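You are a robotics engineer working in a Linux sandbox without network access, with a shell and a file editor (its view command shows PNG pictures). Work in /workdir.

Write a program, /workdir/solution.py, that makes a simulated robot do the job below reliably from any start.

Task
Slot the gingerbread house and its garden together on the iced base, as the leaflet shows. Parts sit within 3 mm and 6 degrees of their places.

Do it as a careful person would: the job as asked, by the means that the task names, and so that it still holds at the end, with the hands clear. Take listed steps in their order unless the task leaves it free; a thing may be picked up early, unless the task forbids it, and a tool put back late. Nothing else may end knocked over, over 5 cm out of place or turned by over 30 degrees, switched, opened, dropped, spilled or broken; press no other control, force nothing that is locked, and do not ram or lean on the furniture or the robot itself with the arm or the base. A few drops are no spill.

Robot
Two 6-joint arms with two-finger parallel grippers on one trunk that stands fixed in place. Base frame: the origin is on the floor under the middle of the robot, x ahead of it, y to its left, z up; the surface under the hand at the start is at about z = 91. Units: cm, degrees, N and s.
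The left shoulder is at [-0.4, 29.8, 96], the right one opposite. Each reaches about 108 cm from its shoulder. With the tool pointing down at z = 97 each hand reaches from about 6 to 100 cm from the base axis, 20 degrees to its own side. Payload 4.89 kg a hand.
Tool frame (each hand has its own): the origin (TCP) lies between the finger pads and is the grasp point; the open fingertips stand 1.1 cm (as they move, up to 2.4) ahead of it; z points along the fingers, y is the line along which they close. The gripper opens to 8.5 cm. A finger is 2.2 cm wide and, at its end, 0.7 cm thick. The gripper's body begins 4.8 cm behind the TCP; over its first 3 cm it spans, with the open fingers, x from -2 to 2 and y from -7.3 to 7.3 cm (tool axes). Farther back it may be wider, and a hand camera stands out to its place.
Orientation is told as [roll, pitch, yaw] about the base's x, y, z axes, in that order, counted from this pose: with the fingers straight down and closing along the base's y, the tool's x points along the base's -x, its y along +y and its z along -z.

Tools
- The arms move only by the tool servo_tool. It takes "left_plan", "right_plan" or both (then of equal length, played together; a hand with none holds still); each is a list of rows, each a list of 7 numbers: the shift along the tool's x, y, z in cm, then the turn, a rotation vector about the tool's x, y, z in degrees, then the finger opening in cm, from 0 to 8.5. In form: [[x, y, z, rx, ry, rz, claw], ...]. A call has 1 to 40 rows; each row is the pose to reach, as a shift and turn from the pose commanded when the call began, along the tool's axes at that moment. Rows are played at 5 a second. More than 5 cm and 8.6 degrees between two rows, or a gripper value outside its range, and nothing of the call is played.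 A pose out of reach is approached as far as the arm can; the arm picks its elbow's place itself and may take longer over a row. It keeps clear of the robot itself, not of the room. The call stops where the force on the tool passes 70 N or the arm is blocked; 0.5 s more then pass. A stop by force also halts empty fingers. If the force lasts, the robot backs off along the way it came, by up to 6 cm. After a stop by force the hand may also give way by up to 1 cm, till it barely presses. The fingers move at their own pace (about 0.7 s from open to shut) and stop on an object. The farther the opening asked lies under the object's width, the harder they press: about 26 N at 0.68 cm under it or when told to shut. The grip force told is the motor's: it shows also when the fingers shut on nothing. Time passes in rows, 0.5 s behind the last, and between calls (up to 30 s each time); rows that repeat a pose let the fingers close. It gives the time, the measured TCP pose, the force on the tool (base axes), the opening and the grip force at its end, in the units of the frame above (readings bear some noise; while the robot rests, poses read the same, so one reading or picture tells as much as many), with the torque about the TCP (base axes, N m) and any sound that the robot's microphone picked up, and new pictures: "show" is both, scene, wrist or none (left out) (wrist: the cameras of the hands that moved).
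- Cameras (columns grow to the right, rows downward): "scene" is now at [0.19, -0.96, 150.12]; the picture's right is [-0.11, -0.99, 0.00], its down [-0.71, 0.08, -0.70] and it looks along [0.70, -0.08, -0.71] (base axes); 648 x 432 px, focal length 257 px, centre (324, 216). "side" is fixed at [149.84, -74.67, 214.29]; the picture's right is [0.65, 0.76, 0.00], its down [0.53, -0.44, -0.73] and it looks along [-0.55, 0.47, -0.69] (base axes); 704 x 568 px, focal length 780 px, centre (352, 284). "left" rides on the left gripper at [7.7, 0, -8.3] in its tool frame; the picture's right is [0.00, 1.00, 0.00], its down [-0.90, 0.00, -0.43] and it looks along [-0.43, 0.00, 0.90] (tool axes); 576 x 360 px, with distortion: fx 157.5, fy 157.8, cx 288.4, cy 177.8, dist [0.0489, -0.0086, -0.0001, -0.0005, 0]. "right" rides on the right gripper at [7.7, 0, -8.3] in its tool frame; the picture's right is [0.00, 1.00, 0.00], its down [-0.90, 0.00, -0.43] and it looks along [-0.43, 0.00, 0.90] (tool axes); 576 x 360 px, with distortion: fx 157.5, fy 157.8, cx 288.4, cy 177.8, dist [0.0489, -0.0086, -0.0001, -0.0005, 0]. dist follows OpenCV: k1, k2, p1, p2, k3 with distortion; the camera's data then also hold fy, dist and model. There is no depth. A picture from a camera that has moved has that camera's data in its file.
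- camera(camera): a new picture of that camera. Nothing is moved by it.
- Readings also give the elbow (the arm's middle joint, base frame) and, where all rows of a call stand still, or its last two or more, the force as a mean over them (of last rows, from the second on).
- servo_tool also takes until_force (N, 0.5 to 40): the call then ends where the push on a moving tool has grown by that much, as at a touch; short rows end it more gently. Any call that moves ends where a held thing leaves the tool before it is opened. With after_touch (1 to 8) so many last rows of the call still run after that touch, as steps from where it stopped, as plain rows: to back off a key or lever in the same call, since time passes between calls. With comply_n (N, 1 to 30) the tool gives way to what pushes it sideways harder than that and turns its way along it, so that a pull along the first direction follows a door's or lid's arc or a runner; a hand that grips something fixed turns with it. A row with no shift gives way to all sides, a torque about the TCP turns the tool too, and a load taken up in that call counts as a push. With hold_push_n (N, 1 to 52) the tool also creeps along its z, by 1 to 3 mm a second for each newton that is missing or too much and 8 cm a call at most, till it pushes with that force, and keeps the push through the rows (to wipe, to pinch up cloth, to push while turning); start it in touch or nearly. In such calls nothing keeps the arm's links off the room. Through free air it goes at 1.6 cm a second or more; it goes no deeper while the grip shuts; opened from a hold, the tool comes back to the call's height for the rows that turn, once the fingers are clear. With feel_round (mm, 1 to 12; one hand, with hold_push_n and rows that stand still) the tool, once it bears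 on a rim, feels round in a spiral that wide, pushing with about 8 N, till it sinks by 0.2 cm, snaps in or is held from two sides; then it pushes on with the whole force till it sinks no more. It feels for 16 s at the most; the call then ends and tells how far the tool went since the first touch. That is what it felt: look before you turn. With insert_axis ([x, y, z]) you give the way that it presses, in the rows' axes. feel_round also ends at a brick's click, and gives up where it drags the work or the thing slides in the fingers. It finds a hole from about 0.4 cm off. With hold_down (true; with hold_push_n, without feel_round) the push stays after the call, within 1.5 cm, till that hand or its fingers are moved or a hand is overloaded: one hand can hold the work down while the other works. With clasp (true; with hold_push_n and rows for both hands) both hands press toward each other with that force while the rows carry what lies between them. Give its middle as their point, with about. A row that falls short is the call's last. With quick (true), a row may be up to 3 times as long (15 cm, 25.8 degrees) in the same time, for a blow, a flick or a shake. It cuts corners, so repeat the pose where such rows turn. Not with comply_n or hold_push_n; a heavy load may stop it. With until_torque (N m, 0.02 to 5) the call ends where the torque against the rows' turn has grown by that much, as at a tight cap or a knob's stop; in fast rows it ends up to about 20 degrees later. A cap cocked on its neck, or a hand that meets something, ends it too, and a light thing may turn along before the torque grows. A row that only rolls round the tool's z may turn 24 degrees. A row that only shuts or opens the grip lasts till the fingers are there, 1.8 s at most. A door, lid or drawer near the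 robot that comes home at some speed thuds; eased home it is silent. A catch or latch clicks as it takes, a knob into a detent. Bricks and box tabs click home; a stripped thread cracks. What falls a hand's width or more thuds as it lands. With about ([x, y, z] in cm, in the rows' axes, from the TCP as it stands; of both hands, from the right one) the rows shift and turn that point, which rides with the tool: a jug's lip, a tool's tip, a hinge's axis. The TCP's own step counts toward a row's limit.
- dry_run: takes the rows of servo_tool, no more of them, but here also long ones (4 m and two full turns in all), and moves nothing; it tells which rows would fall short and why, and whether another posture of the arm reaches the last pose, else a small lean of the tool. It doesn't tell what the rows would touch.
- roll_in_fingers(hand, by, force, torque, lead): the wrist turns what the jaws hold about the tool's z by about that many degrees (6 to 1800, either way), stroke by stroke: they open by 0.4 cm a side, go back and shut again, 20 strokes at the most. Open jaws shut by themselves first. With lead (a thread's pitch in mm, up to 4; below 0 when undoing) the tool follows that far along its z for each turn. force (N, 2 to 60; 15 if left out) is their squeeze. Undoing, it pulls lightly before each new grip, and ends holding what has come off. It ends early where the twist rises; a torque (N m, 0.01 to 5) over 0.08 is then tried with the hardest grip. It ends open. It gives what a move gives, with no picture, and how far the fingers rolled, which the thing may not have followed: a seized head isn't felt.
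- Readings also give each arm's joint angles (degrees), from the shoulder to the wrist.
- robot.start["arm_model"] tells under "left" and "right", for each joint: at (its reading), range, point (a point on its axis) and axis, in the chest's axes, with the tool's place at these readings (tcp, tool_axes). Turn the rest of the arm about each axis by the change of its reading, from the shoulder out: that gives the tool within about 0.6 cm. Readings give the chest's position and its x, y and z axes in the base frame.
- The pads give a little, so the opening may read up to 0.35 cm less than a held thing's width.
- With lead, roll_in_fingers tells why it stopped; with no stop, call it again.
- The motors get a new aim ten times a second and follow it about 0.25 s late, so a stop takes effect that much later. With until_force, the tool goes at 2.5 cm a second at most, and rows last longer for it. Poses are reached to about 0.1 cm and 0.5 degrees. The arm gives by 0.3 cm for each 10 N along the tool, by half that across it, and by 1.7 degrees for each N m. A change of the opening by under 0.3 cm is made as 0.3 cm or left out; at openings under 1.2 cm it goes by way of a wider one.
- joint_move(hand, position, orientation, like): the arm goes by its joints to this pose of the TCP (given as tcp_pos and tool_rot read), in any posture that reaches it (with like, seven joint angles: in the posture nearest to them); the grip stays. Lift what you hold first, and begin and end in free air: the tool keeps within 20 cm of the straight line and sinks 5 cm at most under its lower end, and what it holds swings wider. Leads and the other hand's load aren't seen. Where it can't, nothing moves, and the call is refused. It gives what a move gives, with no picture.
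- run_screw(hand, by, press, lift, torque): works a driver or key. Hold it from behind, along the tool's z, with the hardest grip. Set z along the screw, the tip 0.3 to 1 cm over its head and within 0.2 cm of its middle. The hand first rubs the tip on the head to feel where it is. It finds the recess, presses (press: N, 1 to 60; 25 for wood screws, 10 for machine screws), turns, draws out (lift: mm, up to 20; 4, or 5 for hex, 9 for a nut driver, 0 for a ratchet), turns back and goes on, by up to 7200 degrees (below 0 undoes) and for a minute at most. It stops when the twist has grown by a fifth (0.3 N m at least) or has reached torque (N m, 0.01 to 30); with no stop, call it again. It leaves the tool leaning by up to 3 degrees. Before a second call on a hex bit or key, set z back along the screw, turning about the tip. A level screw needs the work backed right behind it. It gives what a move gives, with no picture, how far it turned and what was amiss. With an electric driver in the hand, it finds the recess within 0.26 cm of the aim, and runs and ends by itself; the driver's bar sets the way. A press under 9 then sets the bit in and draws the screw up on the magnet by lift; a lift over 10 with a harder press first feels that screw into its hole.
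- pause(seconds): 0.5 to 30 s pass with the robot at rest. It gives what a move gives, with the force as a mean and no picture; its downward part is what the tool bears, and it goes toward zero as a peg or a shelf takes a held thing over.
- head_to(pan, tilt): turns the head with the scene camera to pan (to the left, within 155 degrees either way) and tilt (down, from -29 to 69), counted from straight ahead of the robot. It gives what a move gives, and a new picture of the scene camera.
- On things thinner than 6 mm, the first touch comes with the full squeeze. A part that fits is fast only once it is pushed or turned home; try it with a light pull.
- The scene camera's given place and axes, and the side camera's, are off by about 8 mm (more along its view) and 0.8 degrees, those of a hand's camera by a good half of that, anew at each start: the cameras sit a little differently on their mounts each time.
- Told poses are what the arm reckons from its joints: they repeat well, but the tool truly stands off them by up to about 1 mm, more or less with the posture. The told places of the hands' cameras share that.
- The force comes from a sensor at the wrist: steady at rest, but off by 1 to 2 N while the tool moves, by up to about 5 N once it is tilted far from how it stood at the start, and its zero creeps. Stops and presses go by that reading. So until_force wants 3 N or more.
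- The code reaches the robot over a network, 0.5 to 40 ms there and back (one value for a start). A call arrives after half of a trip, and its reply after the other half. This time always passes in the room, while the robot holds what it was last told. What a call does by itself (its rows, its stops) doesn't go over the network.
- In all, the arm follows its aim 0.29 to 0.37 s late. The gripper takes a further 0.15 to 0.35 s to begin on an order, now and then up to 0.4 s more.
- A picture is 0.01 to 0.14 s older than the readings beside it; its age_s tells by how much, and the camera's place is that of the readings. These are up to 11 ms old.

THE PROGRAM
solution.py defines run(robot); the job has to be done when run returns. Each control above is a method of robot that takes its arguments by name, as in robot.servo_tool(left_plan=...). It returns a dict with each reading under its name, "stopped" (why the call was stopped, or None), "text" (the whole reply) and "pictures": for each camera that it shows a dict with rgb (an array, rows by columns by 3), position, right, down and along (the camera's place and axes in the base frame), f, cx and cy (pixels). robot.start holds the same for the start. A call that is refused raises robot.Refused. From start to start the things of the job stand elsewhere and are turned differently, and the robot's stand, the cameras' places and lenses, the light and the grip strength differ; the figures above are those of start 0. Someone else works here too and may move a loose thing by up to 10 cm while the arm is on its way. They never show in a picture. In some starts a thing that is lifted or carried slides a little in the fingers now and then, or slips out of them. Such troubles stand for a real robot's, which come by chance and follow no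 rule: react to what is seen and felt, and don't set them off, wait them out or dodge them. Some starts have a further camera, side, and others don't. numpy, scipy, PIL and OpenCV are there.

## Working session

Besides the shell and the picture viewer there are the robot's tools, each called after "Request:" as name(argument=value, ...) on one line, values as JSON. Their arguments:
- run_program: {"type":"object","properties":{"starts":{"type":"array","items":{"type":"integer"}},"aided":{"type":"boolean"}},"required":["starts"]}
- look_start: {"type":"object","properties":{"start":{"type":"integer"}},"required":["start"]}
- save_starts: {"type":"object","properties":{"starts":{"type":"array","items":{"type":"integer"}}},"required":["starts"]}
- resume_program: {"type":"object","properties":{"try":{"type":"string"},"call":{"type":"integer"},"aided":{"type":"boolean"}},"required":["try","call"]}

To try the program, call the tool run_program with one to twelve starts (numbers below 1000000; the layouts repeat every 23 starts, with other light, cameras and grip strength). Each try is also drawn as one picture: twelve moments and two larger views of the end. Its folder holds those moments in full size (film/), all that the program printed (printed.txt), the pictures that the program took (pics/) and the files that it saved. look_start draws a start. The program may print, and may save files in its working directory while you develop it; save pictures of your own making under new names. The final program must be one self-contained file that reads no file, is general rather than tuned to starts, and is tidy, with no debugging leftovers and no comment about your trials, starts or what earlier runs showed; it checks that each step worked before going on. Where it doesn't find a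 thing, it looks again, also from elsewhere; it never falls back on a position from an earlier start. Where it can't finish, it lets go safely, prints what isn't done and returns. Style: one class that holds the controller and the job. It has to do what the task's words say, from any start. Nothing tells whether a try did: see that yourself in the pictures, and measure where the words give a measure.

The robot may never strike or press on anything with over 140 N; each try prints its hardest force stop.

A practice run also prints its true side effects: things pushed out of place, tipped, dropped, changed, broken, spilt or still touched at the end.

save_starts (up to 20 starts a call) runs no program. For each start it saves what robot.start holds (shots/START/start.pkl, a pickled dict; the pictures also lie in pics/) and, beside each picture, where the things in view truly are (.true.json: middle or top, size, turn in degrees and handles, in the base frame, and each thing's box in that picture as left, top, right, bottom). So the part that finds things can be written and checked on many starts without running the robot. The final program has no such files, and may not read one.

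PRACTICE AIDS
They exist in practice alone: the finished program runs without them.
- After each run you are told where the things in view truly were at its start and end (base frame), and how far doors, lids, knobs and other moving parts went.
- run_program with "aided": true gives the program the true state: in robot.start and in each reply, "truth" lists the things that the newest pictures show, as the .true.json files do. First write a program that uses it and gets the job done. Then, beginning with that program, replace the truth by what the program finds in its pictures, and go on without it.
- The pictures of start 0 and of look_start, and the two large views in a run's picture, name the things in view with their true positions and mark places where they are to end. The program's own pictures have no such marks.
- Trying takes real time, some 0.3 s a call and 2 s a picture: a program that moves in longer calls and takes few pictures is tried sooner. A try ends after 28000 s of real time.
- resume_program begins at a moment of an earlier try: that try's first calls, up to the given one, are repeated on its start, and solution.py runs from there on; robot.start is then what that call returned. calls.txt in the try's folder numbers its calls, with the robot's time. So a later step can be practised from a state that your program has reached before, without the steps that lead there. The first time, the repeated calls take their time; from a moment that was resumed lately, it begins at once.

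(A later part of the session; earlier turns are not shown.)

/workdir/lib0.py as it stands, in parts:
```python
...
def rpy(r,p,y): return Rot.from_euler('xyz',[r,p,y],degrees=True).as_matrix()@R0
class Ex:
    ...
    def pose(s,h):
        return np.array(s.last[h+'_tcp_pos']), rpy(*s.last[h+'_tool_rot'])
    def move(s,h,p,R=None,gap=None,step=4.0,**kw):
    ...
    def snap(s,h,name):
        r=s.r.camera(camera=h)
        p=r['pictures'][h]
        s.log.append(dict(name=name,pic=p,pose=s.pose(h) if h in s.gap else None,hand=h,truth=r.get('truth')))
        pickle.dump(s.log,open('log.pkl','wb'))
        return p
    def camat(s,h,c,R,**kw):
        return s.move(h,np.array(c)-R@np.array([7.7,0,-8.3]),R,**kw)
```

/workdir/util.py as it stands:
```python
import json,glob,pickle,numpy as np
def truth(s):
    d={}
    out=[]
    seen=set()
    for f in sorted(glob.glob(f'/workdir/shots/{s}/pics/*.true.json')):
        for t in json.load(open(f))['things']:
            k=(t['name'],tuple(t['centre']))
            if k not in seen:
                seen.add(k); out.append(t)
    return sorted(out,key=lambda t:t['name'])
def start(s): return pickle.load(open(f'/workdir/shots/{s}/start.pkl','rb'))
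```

View /workdir/runs/005_start12/film.png

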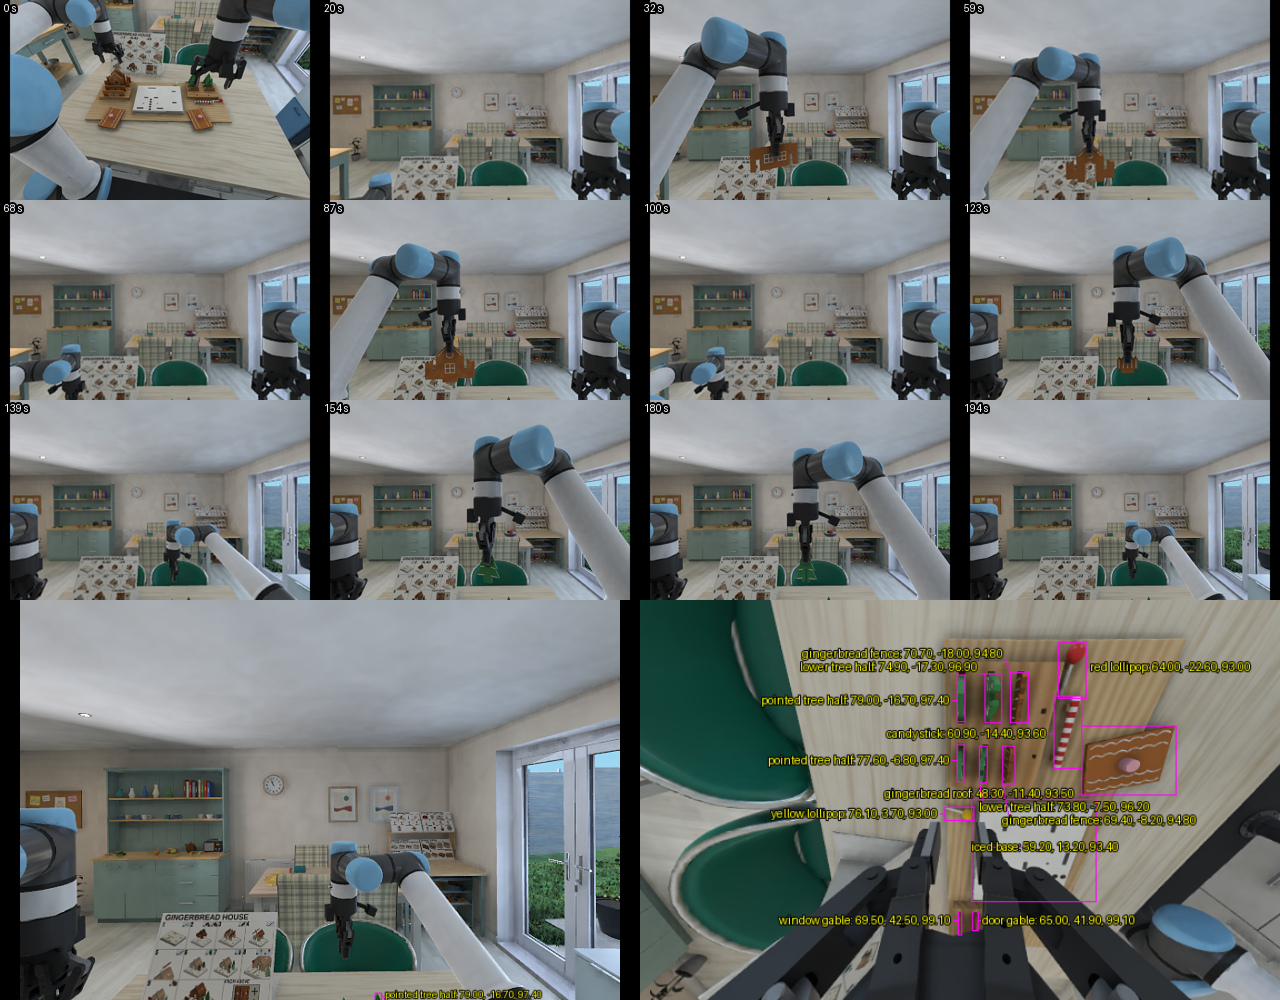

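```bash
cd /workdir; cat >> util.py <<'E'
import cv2
def load(run): 
    d=glob.glob(f'/workdir/runs/{run}*')[0]
    return {l['name']:l for l in pickle.load(open(d+'/log.pkl','rb'))}
def proj(p,X):
    d=np.atleast_2d(X)-p['position']
    x=d@p['right']/(d@p['along']); y=d@p['down']/(d@p['along'])
    if 'dist' in p:
        k1,k2,p1,p2,k3=p['dist']; r2=x*x+y*y; k=1+k1*r2+k2*r2**2+k3*r2**3
        x,y=x*k+2*p1*x*y+p2*(r2+2*x*x),y*k+p1*(r2+2*y*y)+2*p2*x*y
    return np.stack([p['cx']+p['f']*x,p['cy']+p.get('fy',p['f'])*y],-1)
def ortho(p,O,U,V,ur,vr,s=40,grid=True,gain=1.0):
    u=np.arange(ur[0],ur[1],1/s); v=np.arange(vr[1],vr[0],-1/s)
    X=np.array(O)+u[None,:,None]*np.array(U)+v[:,None,None]*np.array(V)
    uv=proj(p,X.reshape(-1,3)).reshape(len(v),len(u),2).astype(np.float32)-0.5
    im=cv2.remap(np.ascontiguousarray(p['rgb'][:,:,::-1]),uv[...,0],uv[...,1],cv2.INTER_CUBIC)
    im=np.clip(im*gain,0,255).astype(np.uint8)
    if grid:
        o=im.copy()
        for a in range(int(np.ceil(ur[0])),int(ur[1])+1):
            x=int(round((a-ur[0])*s)); cv2.line(o,(x,0),(x,im.shape[0]),(255,255,0),1); cv2.putText(im,str(a),(x+2,12),0,0.4,(0,0,255),1)
        for a in range(int(np.ceil(vr[0])),int(vr[1])+1):
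            y=int(round((vr[1]-a)*s)); cv2.line(o,(0,y),(im.shape[1],y),(255,255,0),1); cv2.putText(im,str(a),(2,y-2),0,0.4,(0,0,255),1)
        im=cv2.addWeighted(im,0.75,o,0.25,0)
    return im
E
python3 -c "
from util import *
L=load('005')
print(list(L))
ims=[]
for n in ['wall','door','window','fence','lower','pointed']:
    l=L[n+'_a']; p,R=l['pose']; U=R[:,0]*-np.sign(R[1,0])
    ims.append(ortho(l['pic'],p,U,-R[:,2],(-9,9),(-13,3),35,gain=1.3))
cv2.imwrite('pics/a.png',np.vstack([np.hstack(ims[:3]),np.hstack(ims[3:])]))
ims=[]
for n in ['base1','base2','rack0','rack1','lower_pre','lower_grip','lower_held','door_held','wall_held']:
    ims.append(L[n]['pic']['rgb'][::-1,::-1,::-1])
cv2.imwrite('pics/b.png',np.vstack([np.hstack(ims[:3]),np.hstack(ims[3:6]),np.hstack(ims[6:])]))
"
```

```text
['base0', 'base1', 'base2', 'base3', 'rack0', 'wall_pre', 'wall_grip', 'wall_held', 'wall_a', 'wall_s', 'wall_b', 'door_pre', 'door_grip', 'door_held', 'door_a', 'door_s', 'door_b', 'window_pre', 'window_grip', 'window_held', 'window_a', 'window_s', 'window_b', 'rack1', 'fence_pre', 'fence_grip', 'fence_held', 'fence_a', 'fence_s', 'fence_b', 'lower_pre', 'lower_grip', 'lower_held', 'lower_a', 'lower_s', 'lower_b', 'pointed_pre', 'pointed_grip', 'pointed_held', 'pointed_a', 'pointed_s', 'pointed_b', 'end']
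```

View /workdir/pics/a.png

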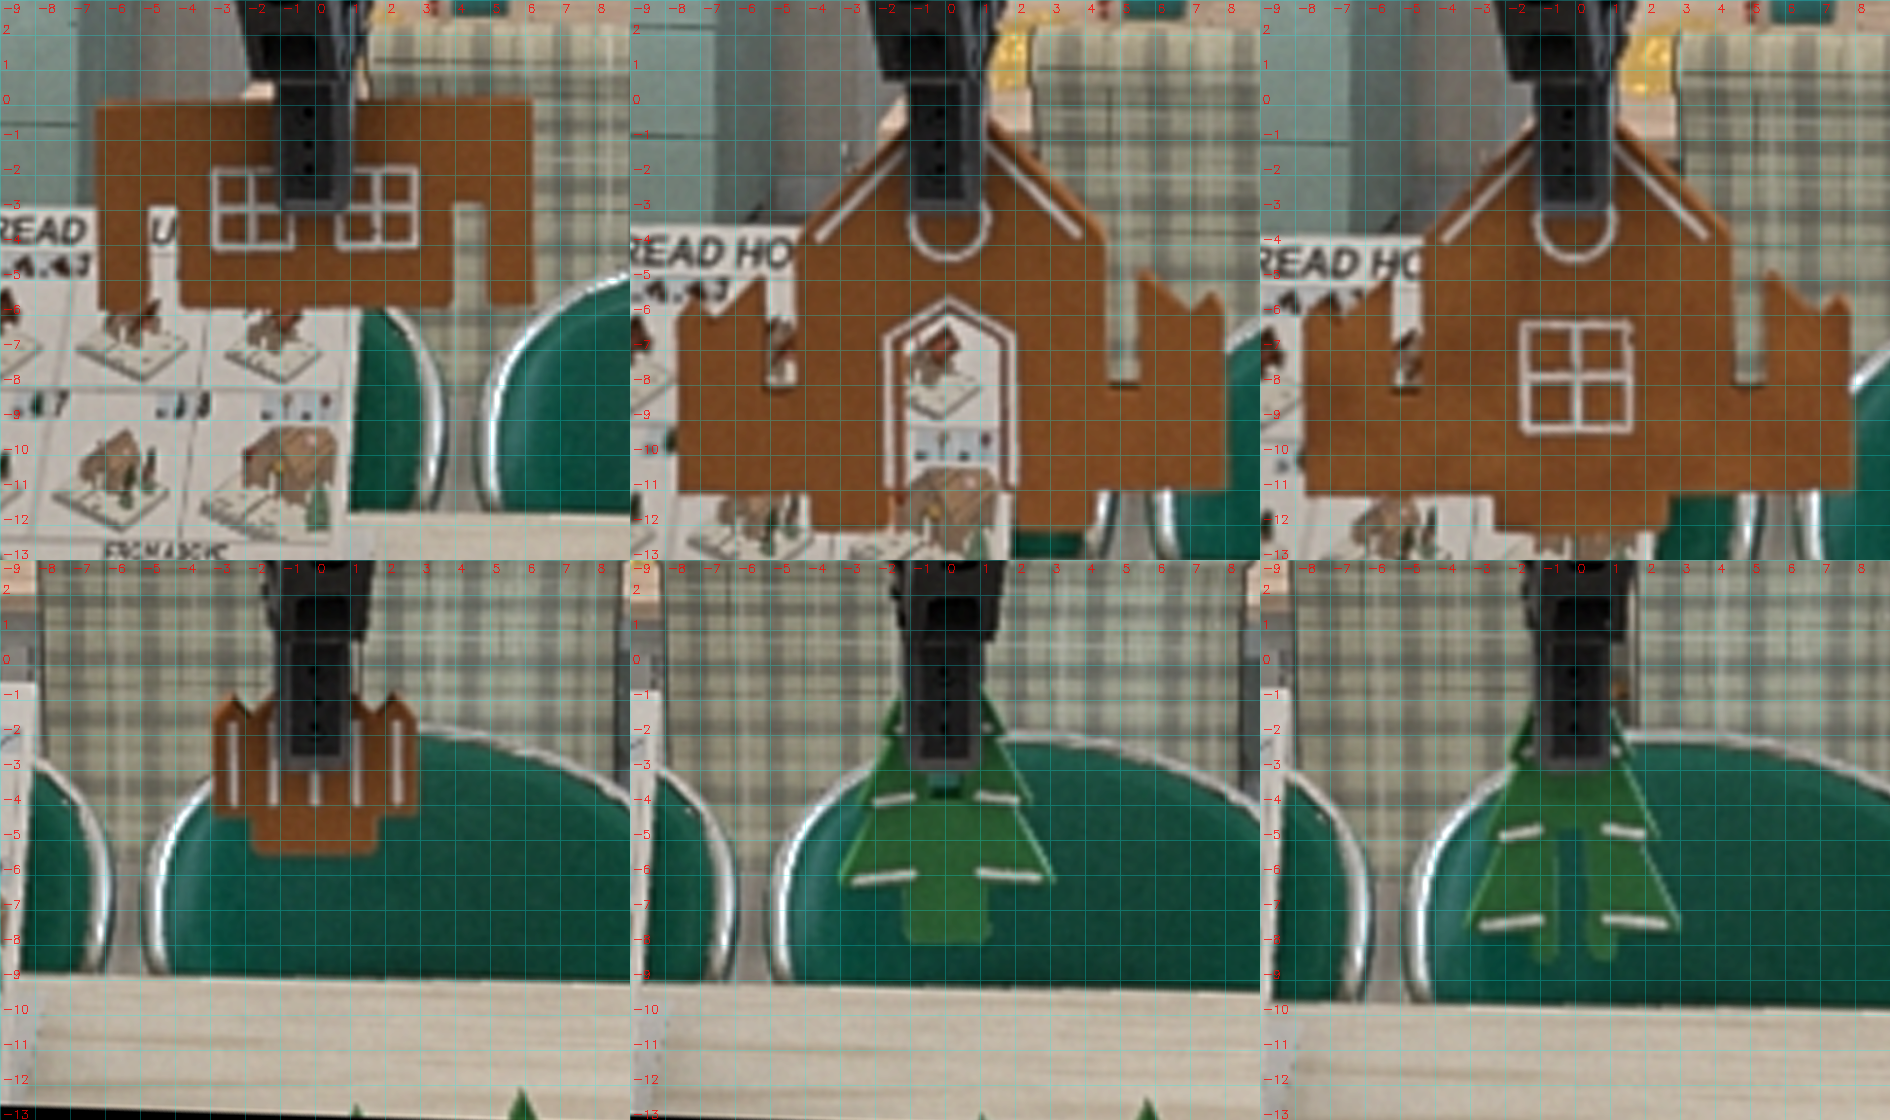

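View /workdir/pics/b.png

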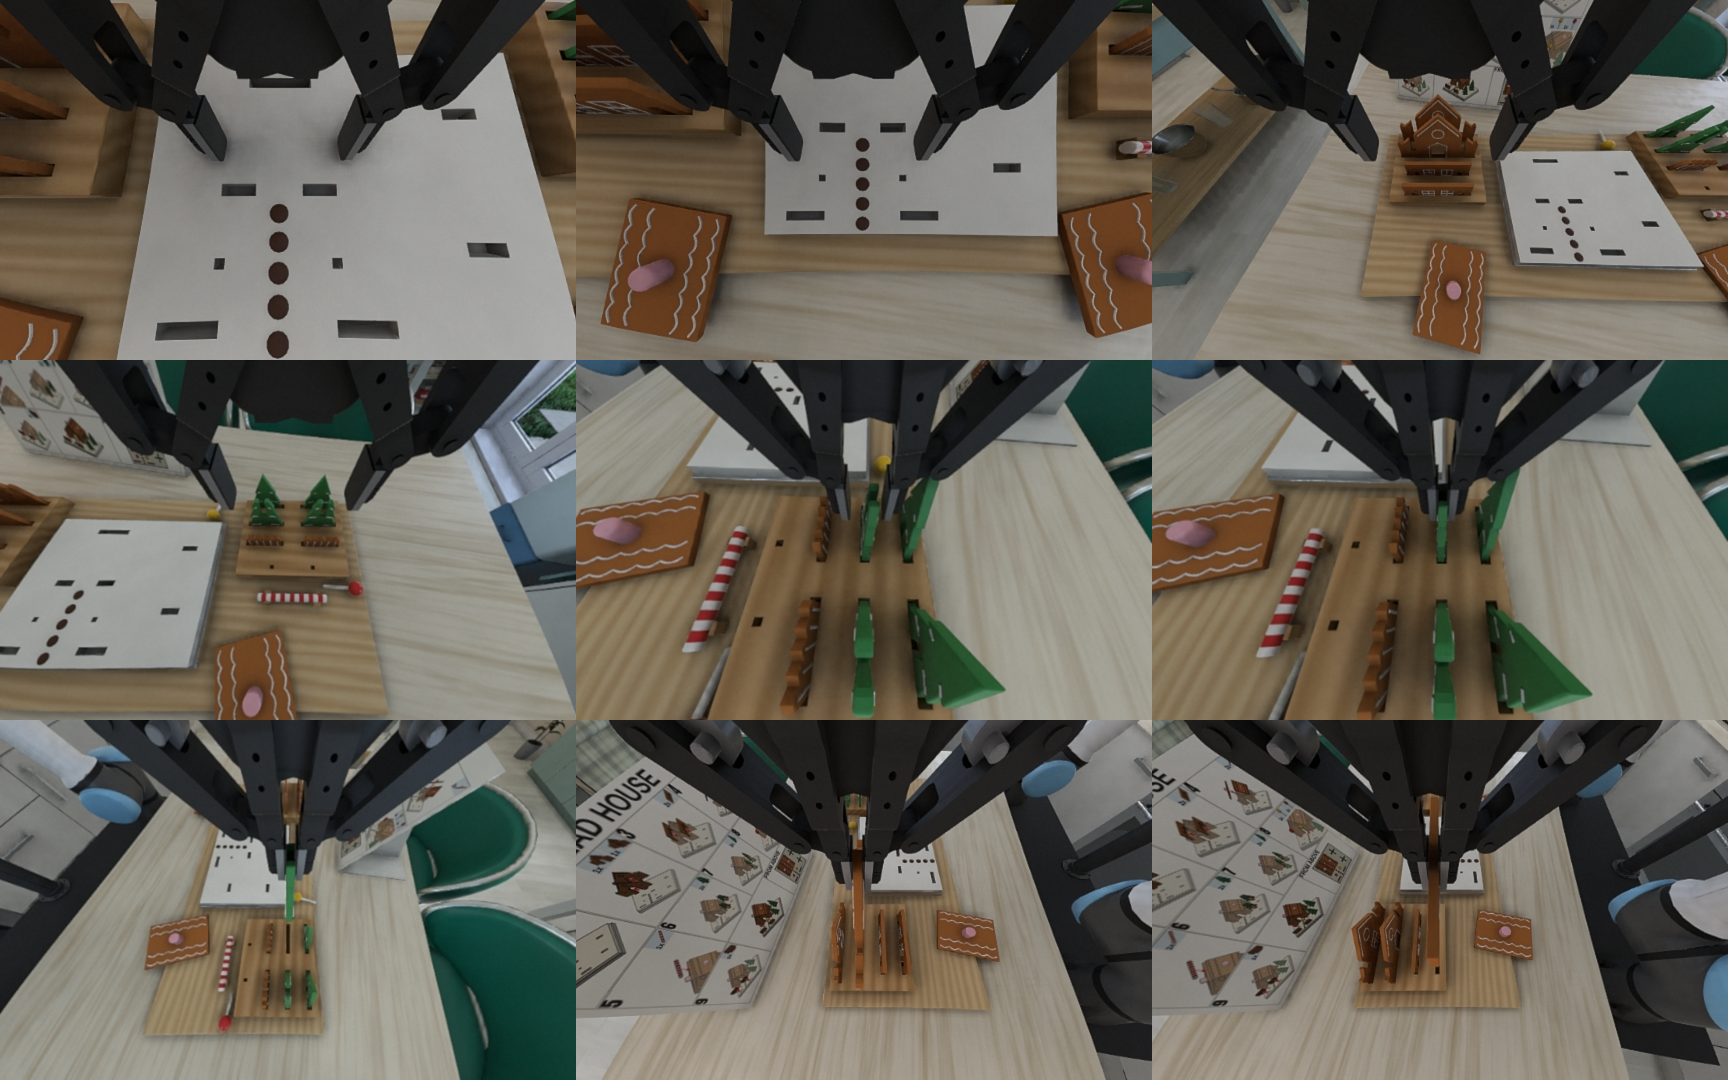

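```bash
cd /workdir; python3 -c "
from util import *
L=load('005')
ims=[]
for n in ['wall','door','window','fence','lower','pointed']:
    l=L[n+'_b']; p,R=l['pose']; print(n,R[:,1].round(2))
l=L['fence_b']; 
a=cv2.resize(L['fence_pre']['pic']['rgb'][::-1,::-1,::-1][60:300,140:440],None,fx=3,fy=3,interpolation=cv2.INTER_CUBIC)
a=np.clip(a*1.5,0,255).astype(np.uint8)
l=L['base2']; y=np.radians(-81); U=np.array([np.cos(y),np.sin(y),0]); V=np.array([-U[1],U[0],0])
b=ortho(L['base1']['pic'],[59.2,13.2,94.6],U,V,(-16,16),(-12,12),30)
cv2.imwrite('pics/a.png',np.hstack([a,b]))
"
```

```text
wall [0.94 0.35 0.01]
door [0.97 0.24 0.01]
window [0.97 0.24 0.01]
fence [-0.96  0.29 -0.01]
lower [-0.96  0.29 -0.01]
pointed [-0.95  0.3  -0.01]
```

View /workdir/pics/a.png

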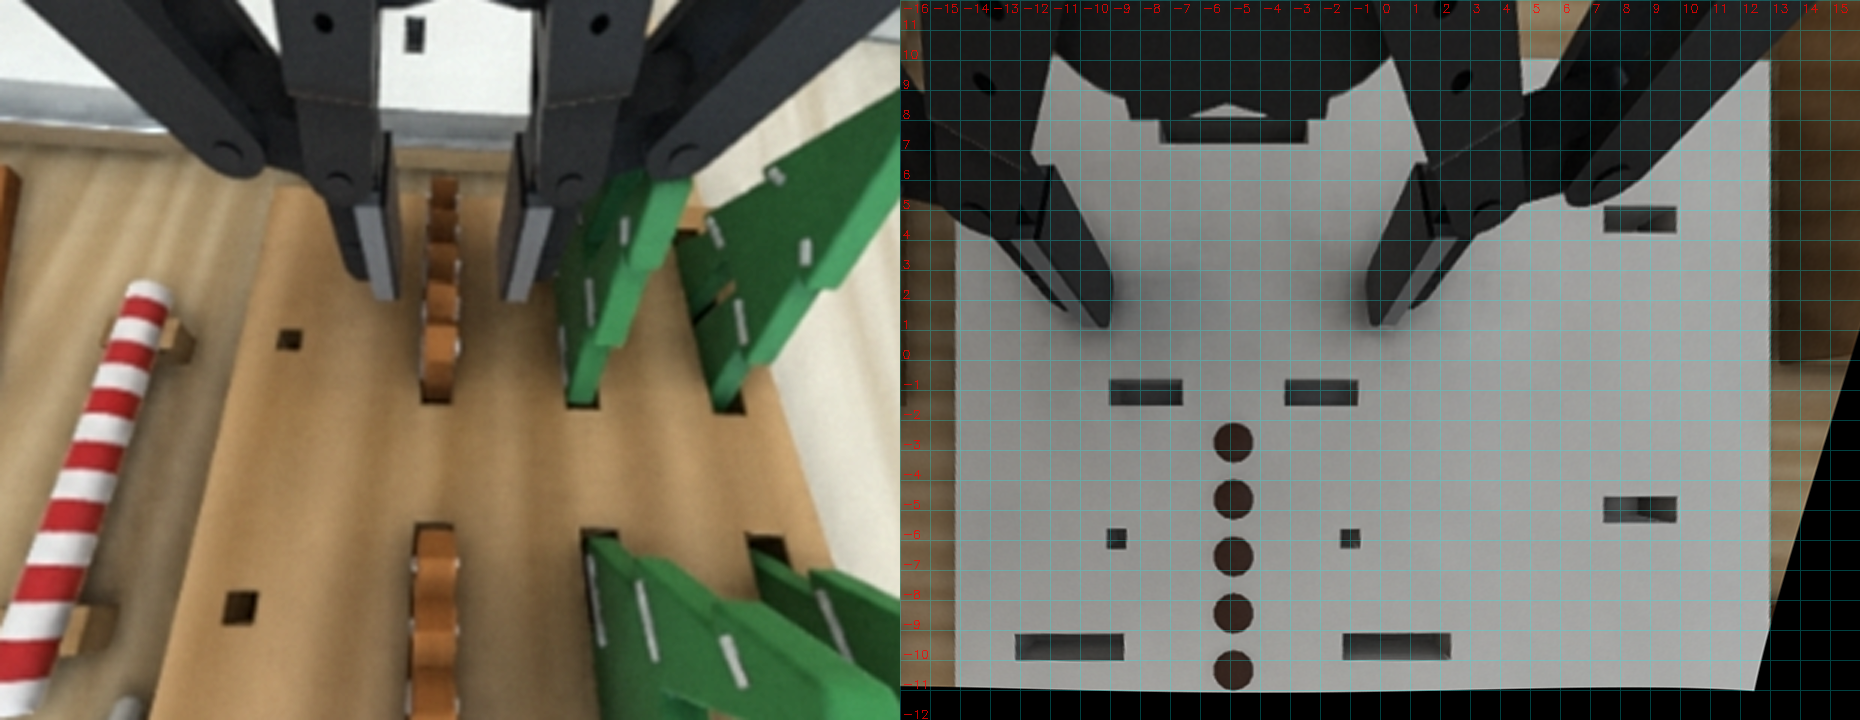

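```bash
cd /workdir
cat lib0.py > solution.py; cat >> solution.py <<'E'
def run(robot):
    e=Ex(robot)
    def rd(h):
        print('   ',e.last[h+'_tcp_pos'],e.last[h+'_tool_rot'],e.last[h+'_contact_force'],e.last[h+'_joint angles'])
    e.move('right',[40,-38,125],rpy(0,0,0))
    e.move('left',[55,13,112],rpy(0,0,0),gap=8.5)
    for rows in [[[0]*6+[8.5]]]*3+[[[0,0,1,0,0,0,8.5]],[[0,0,-1,0,0,0,8.5]]]*2+[[[0.05,0,0,0,0,0,8.5]]]*4+[[[-0.05,0,0,0,0,0,8.5]]]*4+[[[0,0,0,0.1,0,0,8.5]]]*4+[[[0,0,0,-0.1,0,0,8.5]]]*4+[[[0,0,0.1*k,0,0,0,8.5] for k in range(1,11)]]*3:
        e.last=robot.servo_tool(left_plan=rows); print(rows[-1],end=''); rd('left')
    for k in range(2):
        e.last=robot.pause(seconds=1); rd('left')
    B=np.array([59.2,13.2,94.6])
    for h in ('left','right'):
        views=[(0,25,9,17,-3,0),(0,25,9,24,-5,0),(0,25,-81,17,0,3),(0,25,99,17,0,-3),(0,0,9,16,-8,0),(0,0,-81,16,0,8),(0,0,99,16,0,-8),(15,10,40,20,-6,-3),(-15,10,-30,20,-6,3),(0,15,-130,18,4,5),(0,15,130,18,4,-5)]
        for i,(r,p,y,hh,dx,dy) in enumerate(views):
            e.move(h,[50,10,116],rpy(0,0,0 if abs(y)<100 else np.sign(y)*80))
            e.camat(h,B+[dx,dy,hh],rpy(r,p,y)); e.snap(h,f'{h}{i}')
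            e.move(h,e.pose(h)[0]+[0,0,10])
        e.move(h,[50,10,116],rpy(0,0,0))
        if h=='left':
            e.camat(h,[41,35,106],rpy(0,15,0)); e.snap(h,'roofL0')
            e.move(h,[40,30,112],rpy(0,0,-50))
            e.camat(h,[41,43,104],rpy(0,0,-90)); e.snap(h,'roofL1')
            e.move(h,[40,35,120],rpy(0,0,0))
            e.camat(h,[46,39,112],rpy(0,0,9)); e.snap(h,'rackL0')
            e.move(h,[50,35,120],rpy(0,0,0))
            e.camat(h,[60,50,120],rpy(0,0,-81)); e.snap(h,'rackL1')
            e.move(h,[50,35,120],rpy(0,0,0))
            e.move(h,[35,40,125],rpy(0,0,0))
        else:
            e.move(h,[50,-13,116],rpy(0,0,0))
            e.camat(h,[54,-17,105],rpy(0,0,9)); e.snap(h,'candy0')
            e.move(h,[55,-15,116],rpy(0,0,0))
            e.camat(h,[62,-27,105],rpy(0,0,99)); e.snap(h,'candy1')
            e.move(h,[60,-15,116],rpy(0,0,50))
            e.camat(h,[62,-15,114],rpy(0,0,9)); e.snap(h,'rackR0')
            e.camat(h,[71,-22,114],rpy(0,0,99)); e.snap(h,'rackR1')
            e.move(h,[50,-20,116],rpy(0,0,0))
    # gripper profile
    e.camat('right',[45,-17,122],rpy(0,-64,90))
    e.move('left',[45,3,119],rpy(0,0,-90))
    for g in (8.5,4,3,2,1.2,0):
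        e.move('left',[45,3,119],rpy(0,0,-90),gap=g); e.last=robot.pause(seconds=1)
        e.snap('right',f'prof{g}'); e.log[-1]['pose']=e.pose('left'); print(g,e.last['left_finger_gap'])
        e.snap('left',f'own{g}')
    e.move('left',[45,8,119],rpy(0,0,0))
    e.snap('right',f'side'); e.log[-1]['pose']=e.pose('left')
    e.move('left',[45,12,119],rpy(0,0,-90))
    e.move('left',[45,12,119],rpy(0,0,-150))
    e.snap('right',f'side2'); e.log[-1]['pose']=e.pose('left')
    e.snap('scene','end')
E
```

```text
(no output)
```

Request:
run_program(starts=[12])

```text
start 12: the program ran to its end; ended at 249 s after 177 calls; force stops 0; side effects: none; picture: runs/006_start12/film.png
truly, at the start (base frame, cm): iced base middle [59.2, 13.2, 93.4], turned -81.0 degrees; window gable middle [69.5, 42.5, 99.1], turned -81.0 degrees; door gable middle [65.0, 41.9, 99.1], turned -81.0 degrees; gingerbread wall middle [60.6, 41.2, 95.5], turned -81.0 degrees; gingerbread roof middle [40.8, 35.6, 93.5], turned 87.0 degrees; gingerbread wall middle [56.1, 40.5, 95.5], turned -81.0 degrees; gingerbread roof middle [48.3, -11.4, 93.5], turned 112.0 degrees; candy stick middle [60.9, -14.4, 93.6], turned 9.0 degrees; lower tree half middle [73.4, -7.4, 96.9], turned -81.0 degrees; lower tree half middle [74.9, -17.3, 96.9], turned -81.0 degrees; pointed tree half middle [77.6, -6.8, 97.4], turned -81.0 degrees; pointed tree half middle [79.1, -16.7, 97.4], turned -81.0 degrees; gingerbread fence middle [69.3, -8.1, 94.8], turned -81.0 degrees; gingerbread fence middle [70.8, -18.0, 94.8], turned -81.0 degrees; red lollipop middle [64.0, -22.6, 93.0], turned 5.0 degrees; yellow lollipop middle [76.1, 3.7, 93.0], turned -94.0 degrees
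truly, at the end (base frame, cm): iced base middle [59.2, 13.2, 93.4], turned -81.0 degrees; window gable middle [69.5, 42.5, 99.1], turned -81.0 degrees; door gable middle [65.0, 41.9, 99.1], turned -81.0 degrees; gingerbread wall middle [60.6, 41.2, 95.5], turned -81.0 degrees; gingerbread roof middle [40.8, 35.6, 93.5], turned 87.0 degrees; gingerbread wall middle [56.1, 40.5, 95.5], turned -81.0 degrees; gingerbread roof middle [48.3, -11.4, 93.5], turned 112.0 degrees; candy stick middle [60.9, -14.4, 93.6], turned 9.0 degrees; lower tree half middle [73.4, -7.4, 96.9], turned -81.0 degrees; lower tree half middle [74.9, -17.3, 96.9], turned -81.0 degrees; pointed tree half middle [77.6, -6.8, 97.4], turned -81.0 degrees; pointed tree half middle [79.1, -16.7, 97.4], turned -81.0 degrees; gingerbread fence middle [69.3, -8.1, 94.8], turned -81.0 degrees; gingerbread fence middle [70.8, -18.0, 94.8], turned -81.0 degrees; red lollipop middle [64.0, -22.6, 93.0], turned 5.0 degrees; yellow lollipop middle [76.1, 3.7, 93.0], turned -94.0 degrees
-13 116] err [ 0.07 -0.01  0.14] [0.2 0.1 0.4] None [0.2, 0.5, -0.4] [18.5, 2.4, 0.0, 84.8, 87.3, 89.8, 18.1]
right -> [ 61.61 -15.8   96.7 ] err [ 0.05 -0.08 -0.04] [-0.4 -0.1 -0.2] None [-0.1, 0.1, -0.5] [12.7, 19.2, 0.0, 93.7, 112.9, 90.4, 4.0]
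right -> [ 55 -15 116] err [-0.05 -0.01  0.03] [ 0.  -0.2  0.2] None [-0.3, 0.3, -0.7] [15.0, 6.8, 0.0, 80.3, 87.3, 90.0, 14.8]
right -> [ 60.8  -19.39  96.7 ] err [-0.06 -0.04 -0.07] [ 0.   0.4 -0.1] None [-0.2, 0.3, 0.0] [9.3, 16.4, 0.0, 97.5, 113.4, 89.9, -89.6]
right -> [ 60 -15 116] err [-0.1   0.01  0.04] [ 0.2 -0.1 -0.3] None [-0.4, 0.3, -0.5] [13.7, 13.1, 0.0, 72.8, 86.0, 89.8, -36.0]
right -> [ 69.61 -13.8  105.7 ] err [ 0.05  0.01 -0.04] [-0.   0.3  0.4] None [-0.2, 0.1, -0.5] [12.8, 27.2, 0.0, 68.5, 95.4, 89.9, 3.4]
right -> [ 69.8  -14.39 105.7 ] err [-0.01  0.02  0.  ] [ 0.  -0.2 -0.1] None [-0.1, 0.6, -0.4] [12.3, 26.7, 0.0, 69.3, 96.2, 90.0, -86.6]
right -> [ 50 -20 116] err [-0.05  0.   -0.04] [-0.1 -0.2  0.2] None [-0.1, 0.7, -0.9] [10.9, -2.6, 0.0, 90.2, 87.7, 90.2, 10.7]
right -> [ 45.    -6.16 125.28] err [0.07 0.   0.04] [ 0.1 -0.1 -0.4] None [2.7, 0.2, 1.5] [1.0, -13.6, 0.0, 106.4, 95.6, 25.9, -87.0]
left -> [ 45   3 119] err [ 0.11  0.04 -0.04] [-0.   0.1  0.4] None [0.1, 0.3, -0.2] [30.8, 6.3, 0.0, 76.4, 82.6, 89.9, -58.8]
left -> [ 45   3 119] err [0.   0.06 0.09] [-0.1  0.1 -0.1] None [0.0, 0.3, -0.4] [30.8, 6.2, 0.0, 76.3, 82.5, 89.9, -59.2]
8.5 8.51
left -> [ 45   3 119] err [ 0.02 -0.05 -0.03] [ 0.1 -0.3 -0. ] None [0.0, 0.1, -0.4] [31.1, 6.2, 0.0, 76.7, 83.1, 90.2, -59.0]
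4 4.0
left -> [ 45   3 119] err [ 0.02 -0.05 -0.01] [ 0.   0.1 -0.1] None [0.0, 0.1, -0.3] [30.9, 6.3, 0.0, 76.4, 82.7, 89.9, -59.1]
3 3.0
left -> [ 45   3 119] err [-0.01  0.07 -0.04] [ 0.   0.1 -0.1] None [-0.1, -0.2, -0.6] [30.8, 6.2, 0.0, 76.6, 82.7, 89.9, -59.2]
2 1.99
left -> [ 45   3 119] err [ 0.01 -0.05  0.09] [-0.   0.1 -0. ] None [-0.1, -0.2, -0.4] [30.9, 6.3, 0.0, 76.2, 82.5, 89.9, -59.1]
1.2 1.2
left -> [ 45   3 119] err [ 0.    0.07 -0.05] [-0.   0.1 -0. ] None [0.2, 0.0, -0.3] [30.8, 6.2, 0.0, 76.6, 82.7, 89.9, -59.2]
0 0.0
left -> [ 45   8 119] err [-0.01  0.01 -0.01] [-0.1 -0.1  0.2] None [0.1, -0.4, -0.4] [26.1, 1.4, 0.0, 81.8, 83.3, 90.0, 26.2]
left -> [ 45  12 119] err [-0.02 -0.04  0.07] [-0.1 -0.2 -0.1] None [-0.2, -0.2, -0.3] [21.8, -2.2, 0.0, 85.3, 83.3, 90.0, -68.2]
left -> [ 45  12 119] err [-0.02 -0.04 -0.09] [0.3 0.2 0. ] None [0.3, -0.2, -0.1] [21.9, -2.0, 0.0, 85.1, 82.8, 90.2, -128.0]
```

```bash
cd /workdir; sed -n 2,34p runs/006_start12/printed.txt | cut -c1-170; python3 -c "
from util import *
L=load('006')
ims=[]
for g in (8.5,4,3,2,0):
    l=L[f'prof{g}']; p,R=l['pose']
    ims.append(ortho(l['pic'],p,R[:,1],-R[:,2],(-9,9),(-3,15),34,gain=2))
l=L['side']; p,R=l['pose']
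ims.append(ortho(l['pic'],p,R[:,0],-R[:,2],(-6,12),(-3,15),34,gain=2))
cv2.imwrite('pics/a.png',np.vstack([np.hstack(ims[:3]),np.hstack(ims[3:])]))
ims=[]
for n in ['roofL0','roofL1','rackL0','rackL1','candy0','candy1','rackR0','rackR1','side2']:
    ims.append(L[n]['pic']['rgb'][::-1,::-1,::-1])
cv2.imwrite('pics/b.png',np.vstack([np.hstack(ims[:3]),np.hstack(ims[3:6]),np.hstack(ims[6:])]))
"
```

```text
left -> [ 55  13 112] err [-0.02 -0.02  0.02] [0.1 0.  0. ] None [-0.2, 0.3, -0.3] [17.0, 8.3, 0.0, 84.3, 92.7, 90.1, 17.0]
[0, 0, 0, 0, 0, 0, 8.5]    [54.99, 13.02, 112.02] [0.0, 0.0, 0.0] [-0.2, 0.3, -0.2] [17.0, 8.3, 0.0, 84.4, 92.7, 90.0, 17.0]
[0, 0, 0, 0, 0, 0, 8.5]    [54.99, 13.03, 112.02] [0.0, 0.0, 0.0] [-0.2, 0.2, -0.4] [17.0, 8.3, 0.0, 84.4, 92.7, 90.0, 17.0]
[0, 0, 0, 0, 0, 0, 8.5]    [54.99, 13.03, 112.02] [0.0, 0.0, 0.0] [-0.4, 0.2, -0.2] [17.0, 8.3, 0.0, 84.4, 92.7, 90.0, 17.0]
[0, 0, 1, 0, 0, 0, 8.5]    [55.0, 13.03, 111.01] [0.0, 0.0, 0.0] [-0.1, -0.2, 0.0] [17.0, 8.4, 0.0, 85.7, 94.2, 90.0, 17.0]
[0, 0, -1, 0, 0, 0, 8.5]    [55.02, 13.04, 111.99] [0.0, -0.1, 0.0] [-0.1, 0.1, -0.4] [17.0, 8.3, 0.0, 84.4, 92.8, 90.0, 17.0]
[0, 0, 1, 0, 0, 0, 8.5]    [55.0, 13.03, 111.0] [0.0, 0.0, 0.0] [0.1, 0.0, 0.2] [17.0, 8.4, 0.0, 85.7, 94.1, 90.0, 17.0]
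[0, 0, -1, 0, 0, 0, 8.5]    [55.01, 13.06, 112.0] [0.0, -0.1, 0.0] [-0.1, 0.0, -0.3] [17.0, 8.3, 0.0, 84.4, 92.8, 90.0, 17.0]
[0.05, 0, 0, 0, 0, 0, 8.5]    [55.01, 13.06, 111.99] [0.0, 0.0, 0.0] [0.1, 0.0, -0.2] [17.0, 8.3, 0.0, 84.4, 92.8, 90.0, 17.0]
[0.05, 0, 0, 0, 0, 0, 8.5]    [54.9, 13.03, 111.98] [0.0, -0.1, 0.0] [0.0, 0.0, 0.1] [17.0, 8.2, 0.0, 84.5, 92.8, 90.0, 17.0]
[0.05, 0, 0, 0, 0, 0, 8.5]    [54.9, 13.03, 111.97] [0.0, 0.0, 0.0] [-0.2, 0.0, -0.2] [17.0, 8.2, 0.0, 84.5, 92.8, 90.0, 17.0]
[0.05, 0, 0, 0, 0, 0, 8.5]    [54.8, 13.0, 111.99] [0.0, -0.1, 0.0] [-0.1, -0.3, 0.0] [17.1, 8.1, 0.0, 84.7, 92.8, 90.0, 17.1]
[-0.05, 0, 0, 0, 0, 0, 8.5]    [54.8, 13.0, 111.98] [0.0, 0.0, 0.0] [-0.1, -0.3, -0.1] [17.1, 8.1, 0.0, 84.6, 92.8, 90.0, 17.1]
[-0.05, 0, 0, 0, 0, 0, 8.5]    [54.89, 13.03, 111.97] [0.0, 0.0, 0.0] [0.0, -0.2, 0.0] [17.0, 8.2, 0.0, 84.5, 92.8, 90.0, 17.0]
[-0.05, 0, 0, 0, 0, 0, 8.5]    [54.88, 13.03, 111.98] [0.0, 0.0, 0.0] [0.0, -0.1, -0.1] [17.0, 8.2, 0.0, 84.5, 92.8, 90.0, 17.0]
[-0.05, 0, 0, 0, 0, 0, 8.5]    [55.0, 13.04, 111.97] [0.0, 0.0, 0.0] [-0.1, -0.2, -0.3] [17.0, 8.3, 0.0, 84.4, 92.8, 90.0, 17.0]
[0, 0, 0, 0.1, 0, 0, 8.5]    [55.0, 13.03, 111.98] [0.0, 0.0, 0.0] [-0.3, -0.1, -0.1] [17.0, 8.3, 0.0, 84.4, 92.8, 90.0, 17.0]
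[0, 0, 0, 0.1, 0, 0, 8.5]    [55.0, 13.04, 111.98] [0.0, 0.0, 0.0] [0.0, -0.1, -0.3] [17.0, 8.3, 0.0, 84.4, 92.8, 90.0, 17.0]
[0, 0, 0, 0.1, 0, 0, 8.5]    [55.0, 13.03, 111.98] [0.0, 0.0, 0.0] [-0.1, -0.1, -0.1] [17.0, 8.3, 0.0, 84.4, 92.8, 90.0, 17.0]
[0, 0, 0, 0.1, 0, 0, 8.5]    [55.0, 13.05, 111.98] [-0.5, -0.1, 0.0] [0.0, -0.4, 0.0] [16.8, 8.1, 0.0, 84.7, 93.1, 89.6, 16.8]
[0, 0, 0, -0.1, 0, 0, 8.5]    [55.0, 13.04, 111.98] [-0.5, -0.1, 0.0] [-0.1, -0.3, -0.1] [16.8, 8.1, 0.0, 84.7, 93.1, 89.6, 16.8]
[0, 0, 0, -0.1, 0, 0, 8.5]    [55.0, 13.04, 111.98] [-0.5, -0.1, 0.0] [0.0, -0.4, 0.0] [16.8, 8.1, 0.0, 84.7, 93.1, 89.6, 16.8]
[0, 0, 0, -0.1, 0, 0, 8.5]    [55.0, 13.03, 111.98] [0.0, 0.0, 0.0] [-0.1, 0.0, 0.1] [17.0, 8.3, 0.0, 84.4, 92.8, 90.0, 17.0]
[0, 0, 0, -0.1, 0, 0, 8.5]    [55.0, 13.03, 111.98] [0.0, 0.0, 0.0] [-0.1, -0.1, 0.0] [17.0, 8.3, 0.0, 84.4, 92.8, 90.0, 17.0]
[0, 0, 1.0, 0, 0, 0, 8.5]    [55.0, 13.03, 110.99] [0.0, 0.0, 0.0] [0.4, 0.2, 0.0] [17.0, 8.4, 0.0, 85.8, 94.2, 90.0, 17.0]
[0, 0, 1.0, 0, 0, 0, 8.5]    [55.0, 13.01, 110.0] [0.0, 0.0, 0.0] [0.1, -0.1, 0.1] [17.0, 8.5, 0.0, 87.1, 95.6, 90.0, 17.0]
[0, 0, 1.0, 0, 0, 0, 8.5]    [55.0, 13.0, 109.0] [0.0, 0.0, 0.0] [0.0, 0.1, -0.1] [17.0, 8.7, 0.0, 88.4, 97.1, 90.0, 17.0]
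    [55.0, 13.0, 109.0] [0.0, 0.0, 0.0] [0.1, 0.1, 0.1] [17.0, 8.7, 0.0, 88.4, 97.1, 90.0, 17.0]
    [55.0, 13.0, 109.0] [0.0, 0.0, 0.0] [0.0, 0.1, 0.0] [17.0, 8.7, 0.0, 88.4, 97.1, 90.0, 17.0]
left -> [ 50  10 116] err [-0.05  0.02  0.04] [ 0.  -0.1  0. ] None [0.6, 0.0, -0.2] [21.8, 4.7, 0.0, 82.5, 87.3, 90.1, 21.8]
left -> [ 59.63  13.74 100.82] err [ 0.    0.02 -0.1 ] [-0.   0.1 -0. ] None [0.8, 0.4, -0.8] [11.5, 28.1, 0.0, 71.9, 76.3, 81.4, 18.7]
left -> [ 59.63  13.76 110.72] err [0.05 0.02 0.03] [-0.1 -0.1  0. ] None [0.5, 0.5, -0.8] [11.5, 27.4, 0.0, 58.3, 62.1, 81.5, 18.7]
left -> [ 50  10 116] err [-0.05 -0.07  0.04] [ 0.   0.  -0.2] None [0.2, 0.0, -0.1] [21.8, 4.9, 0.0, 82.3, 87.2, 90.0, 21.6]
```

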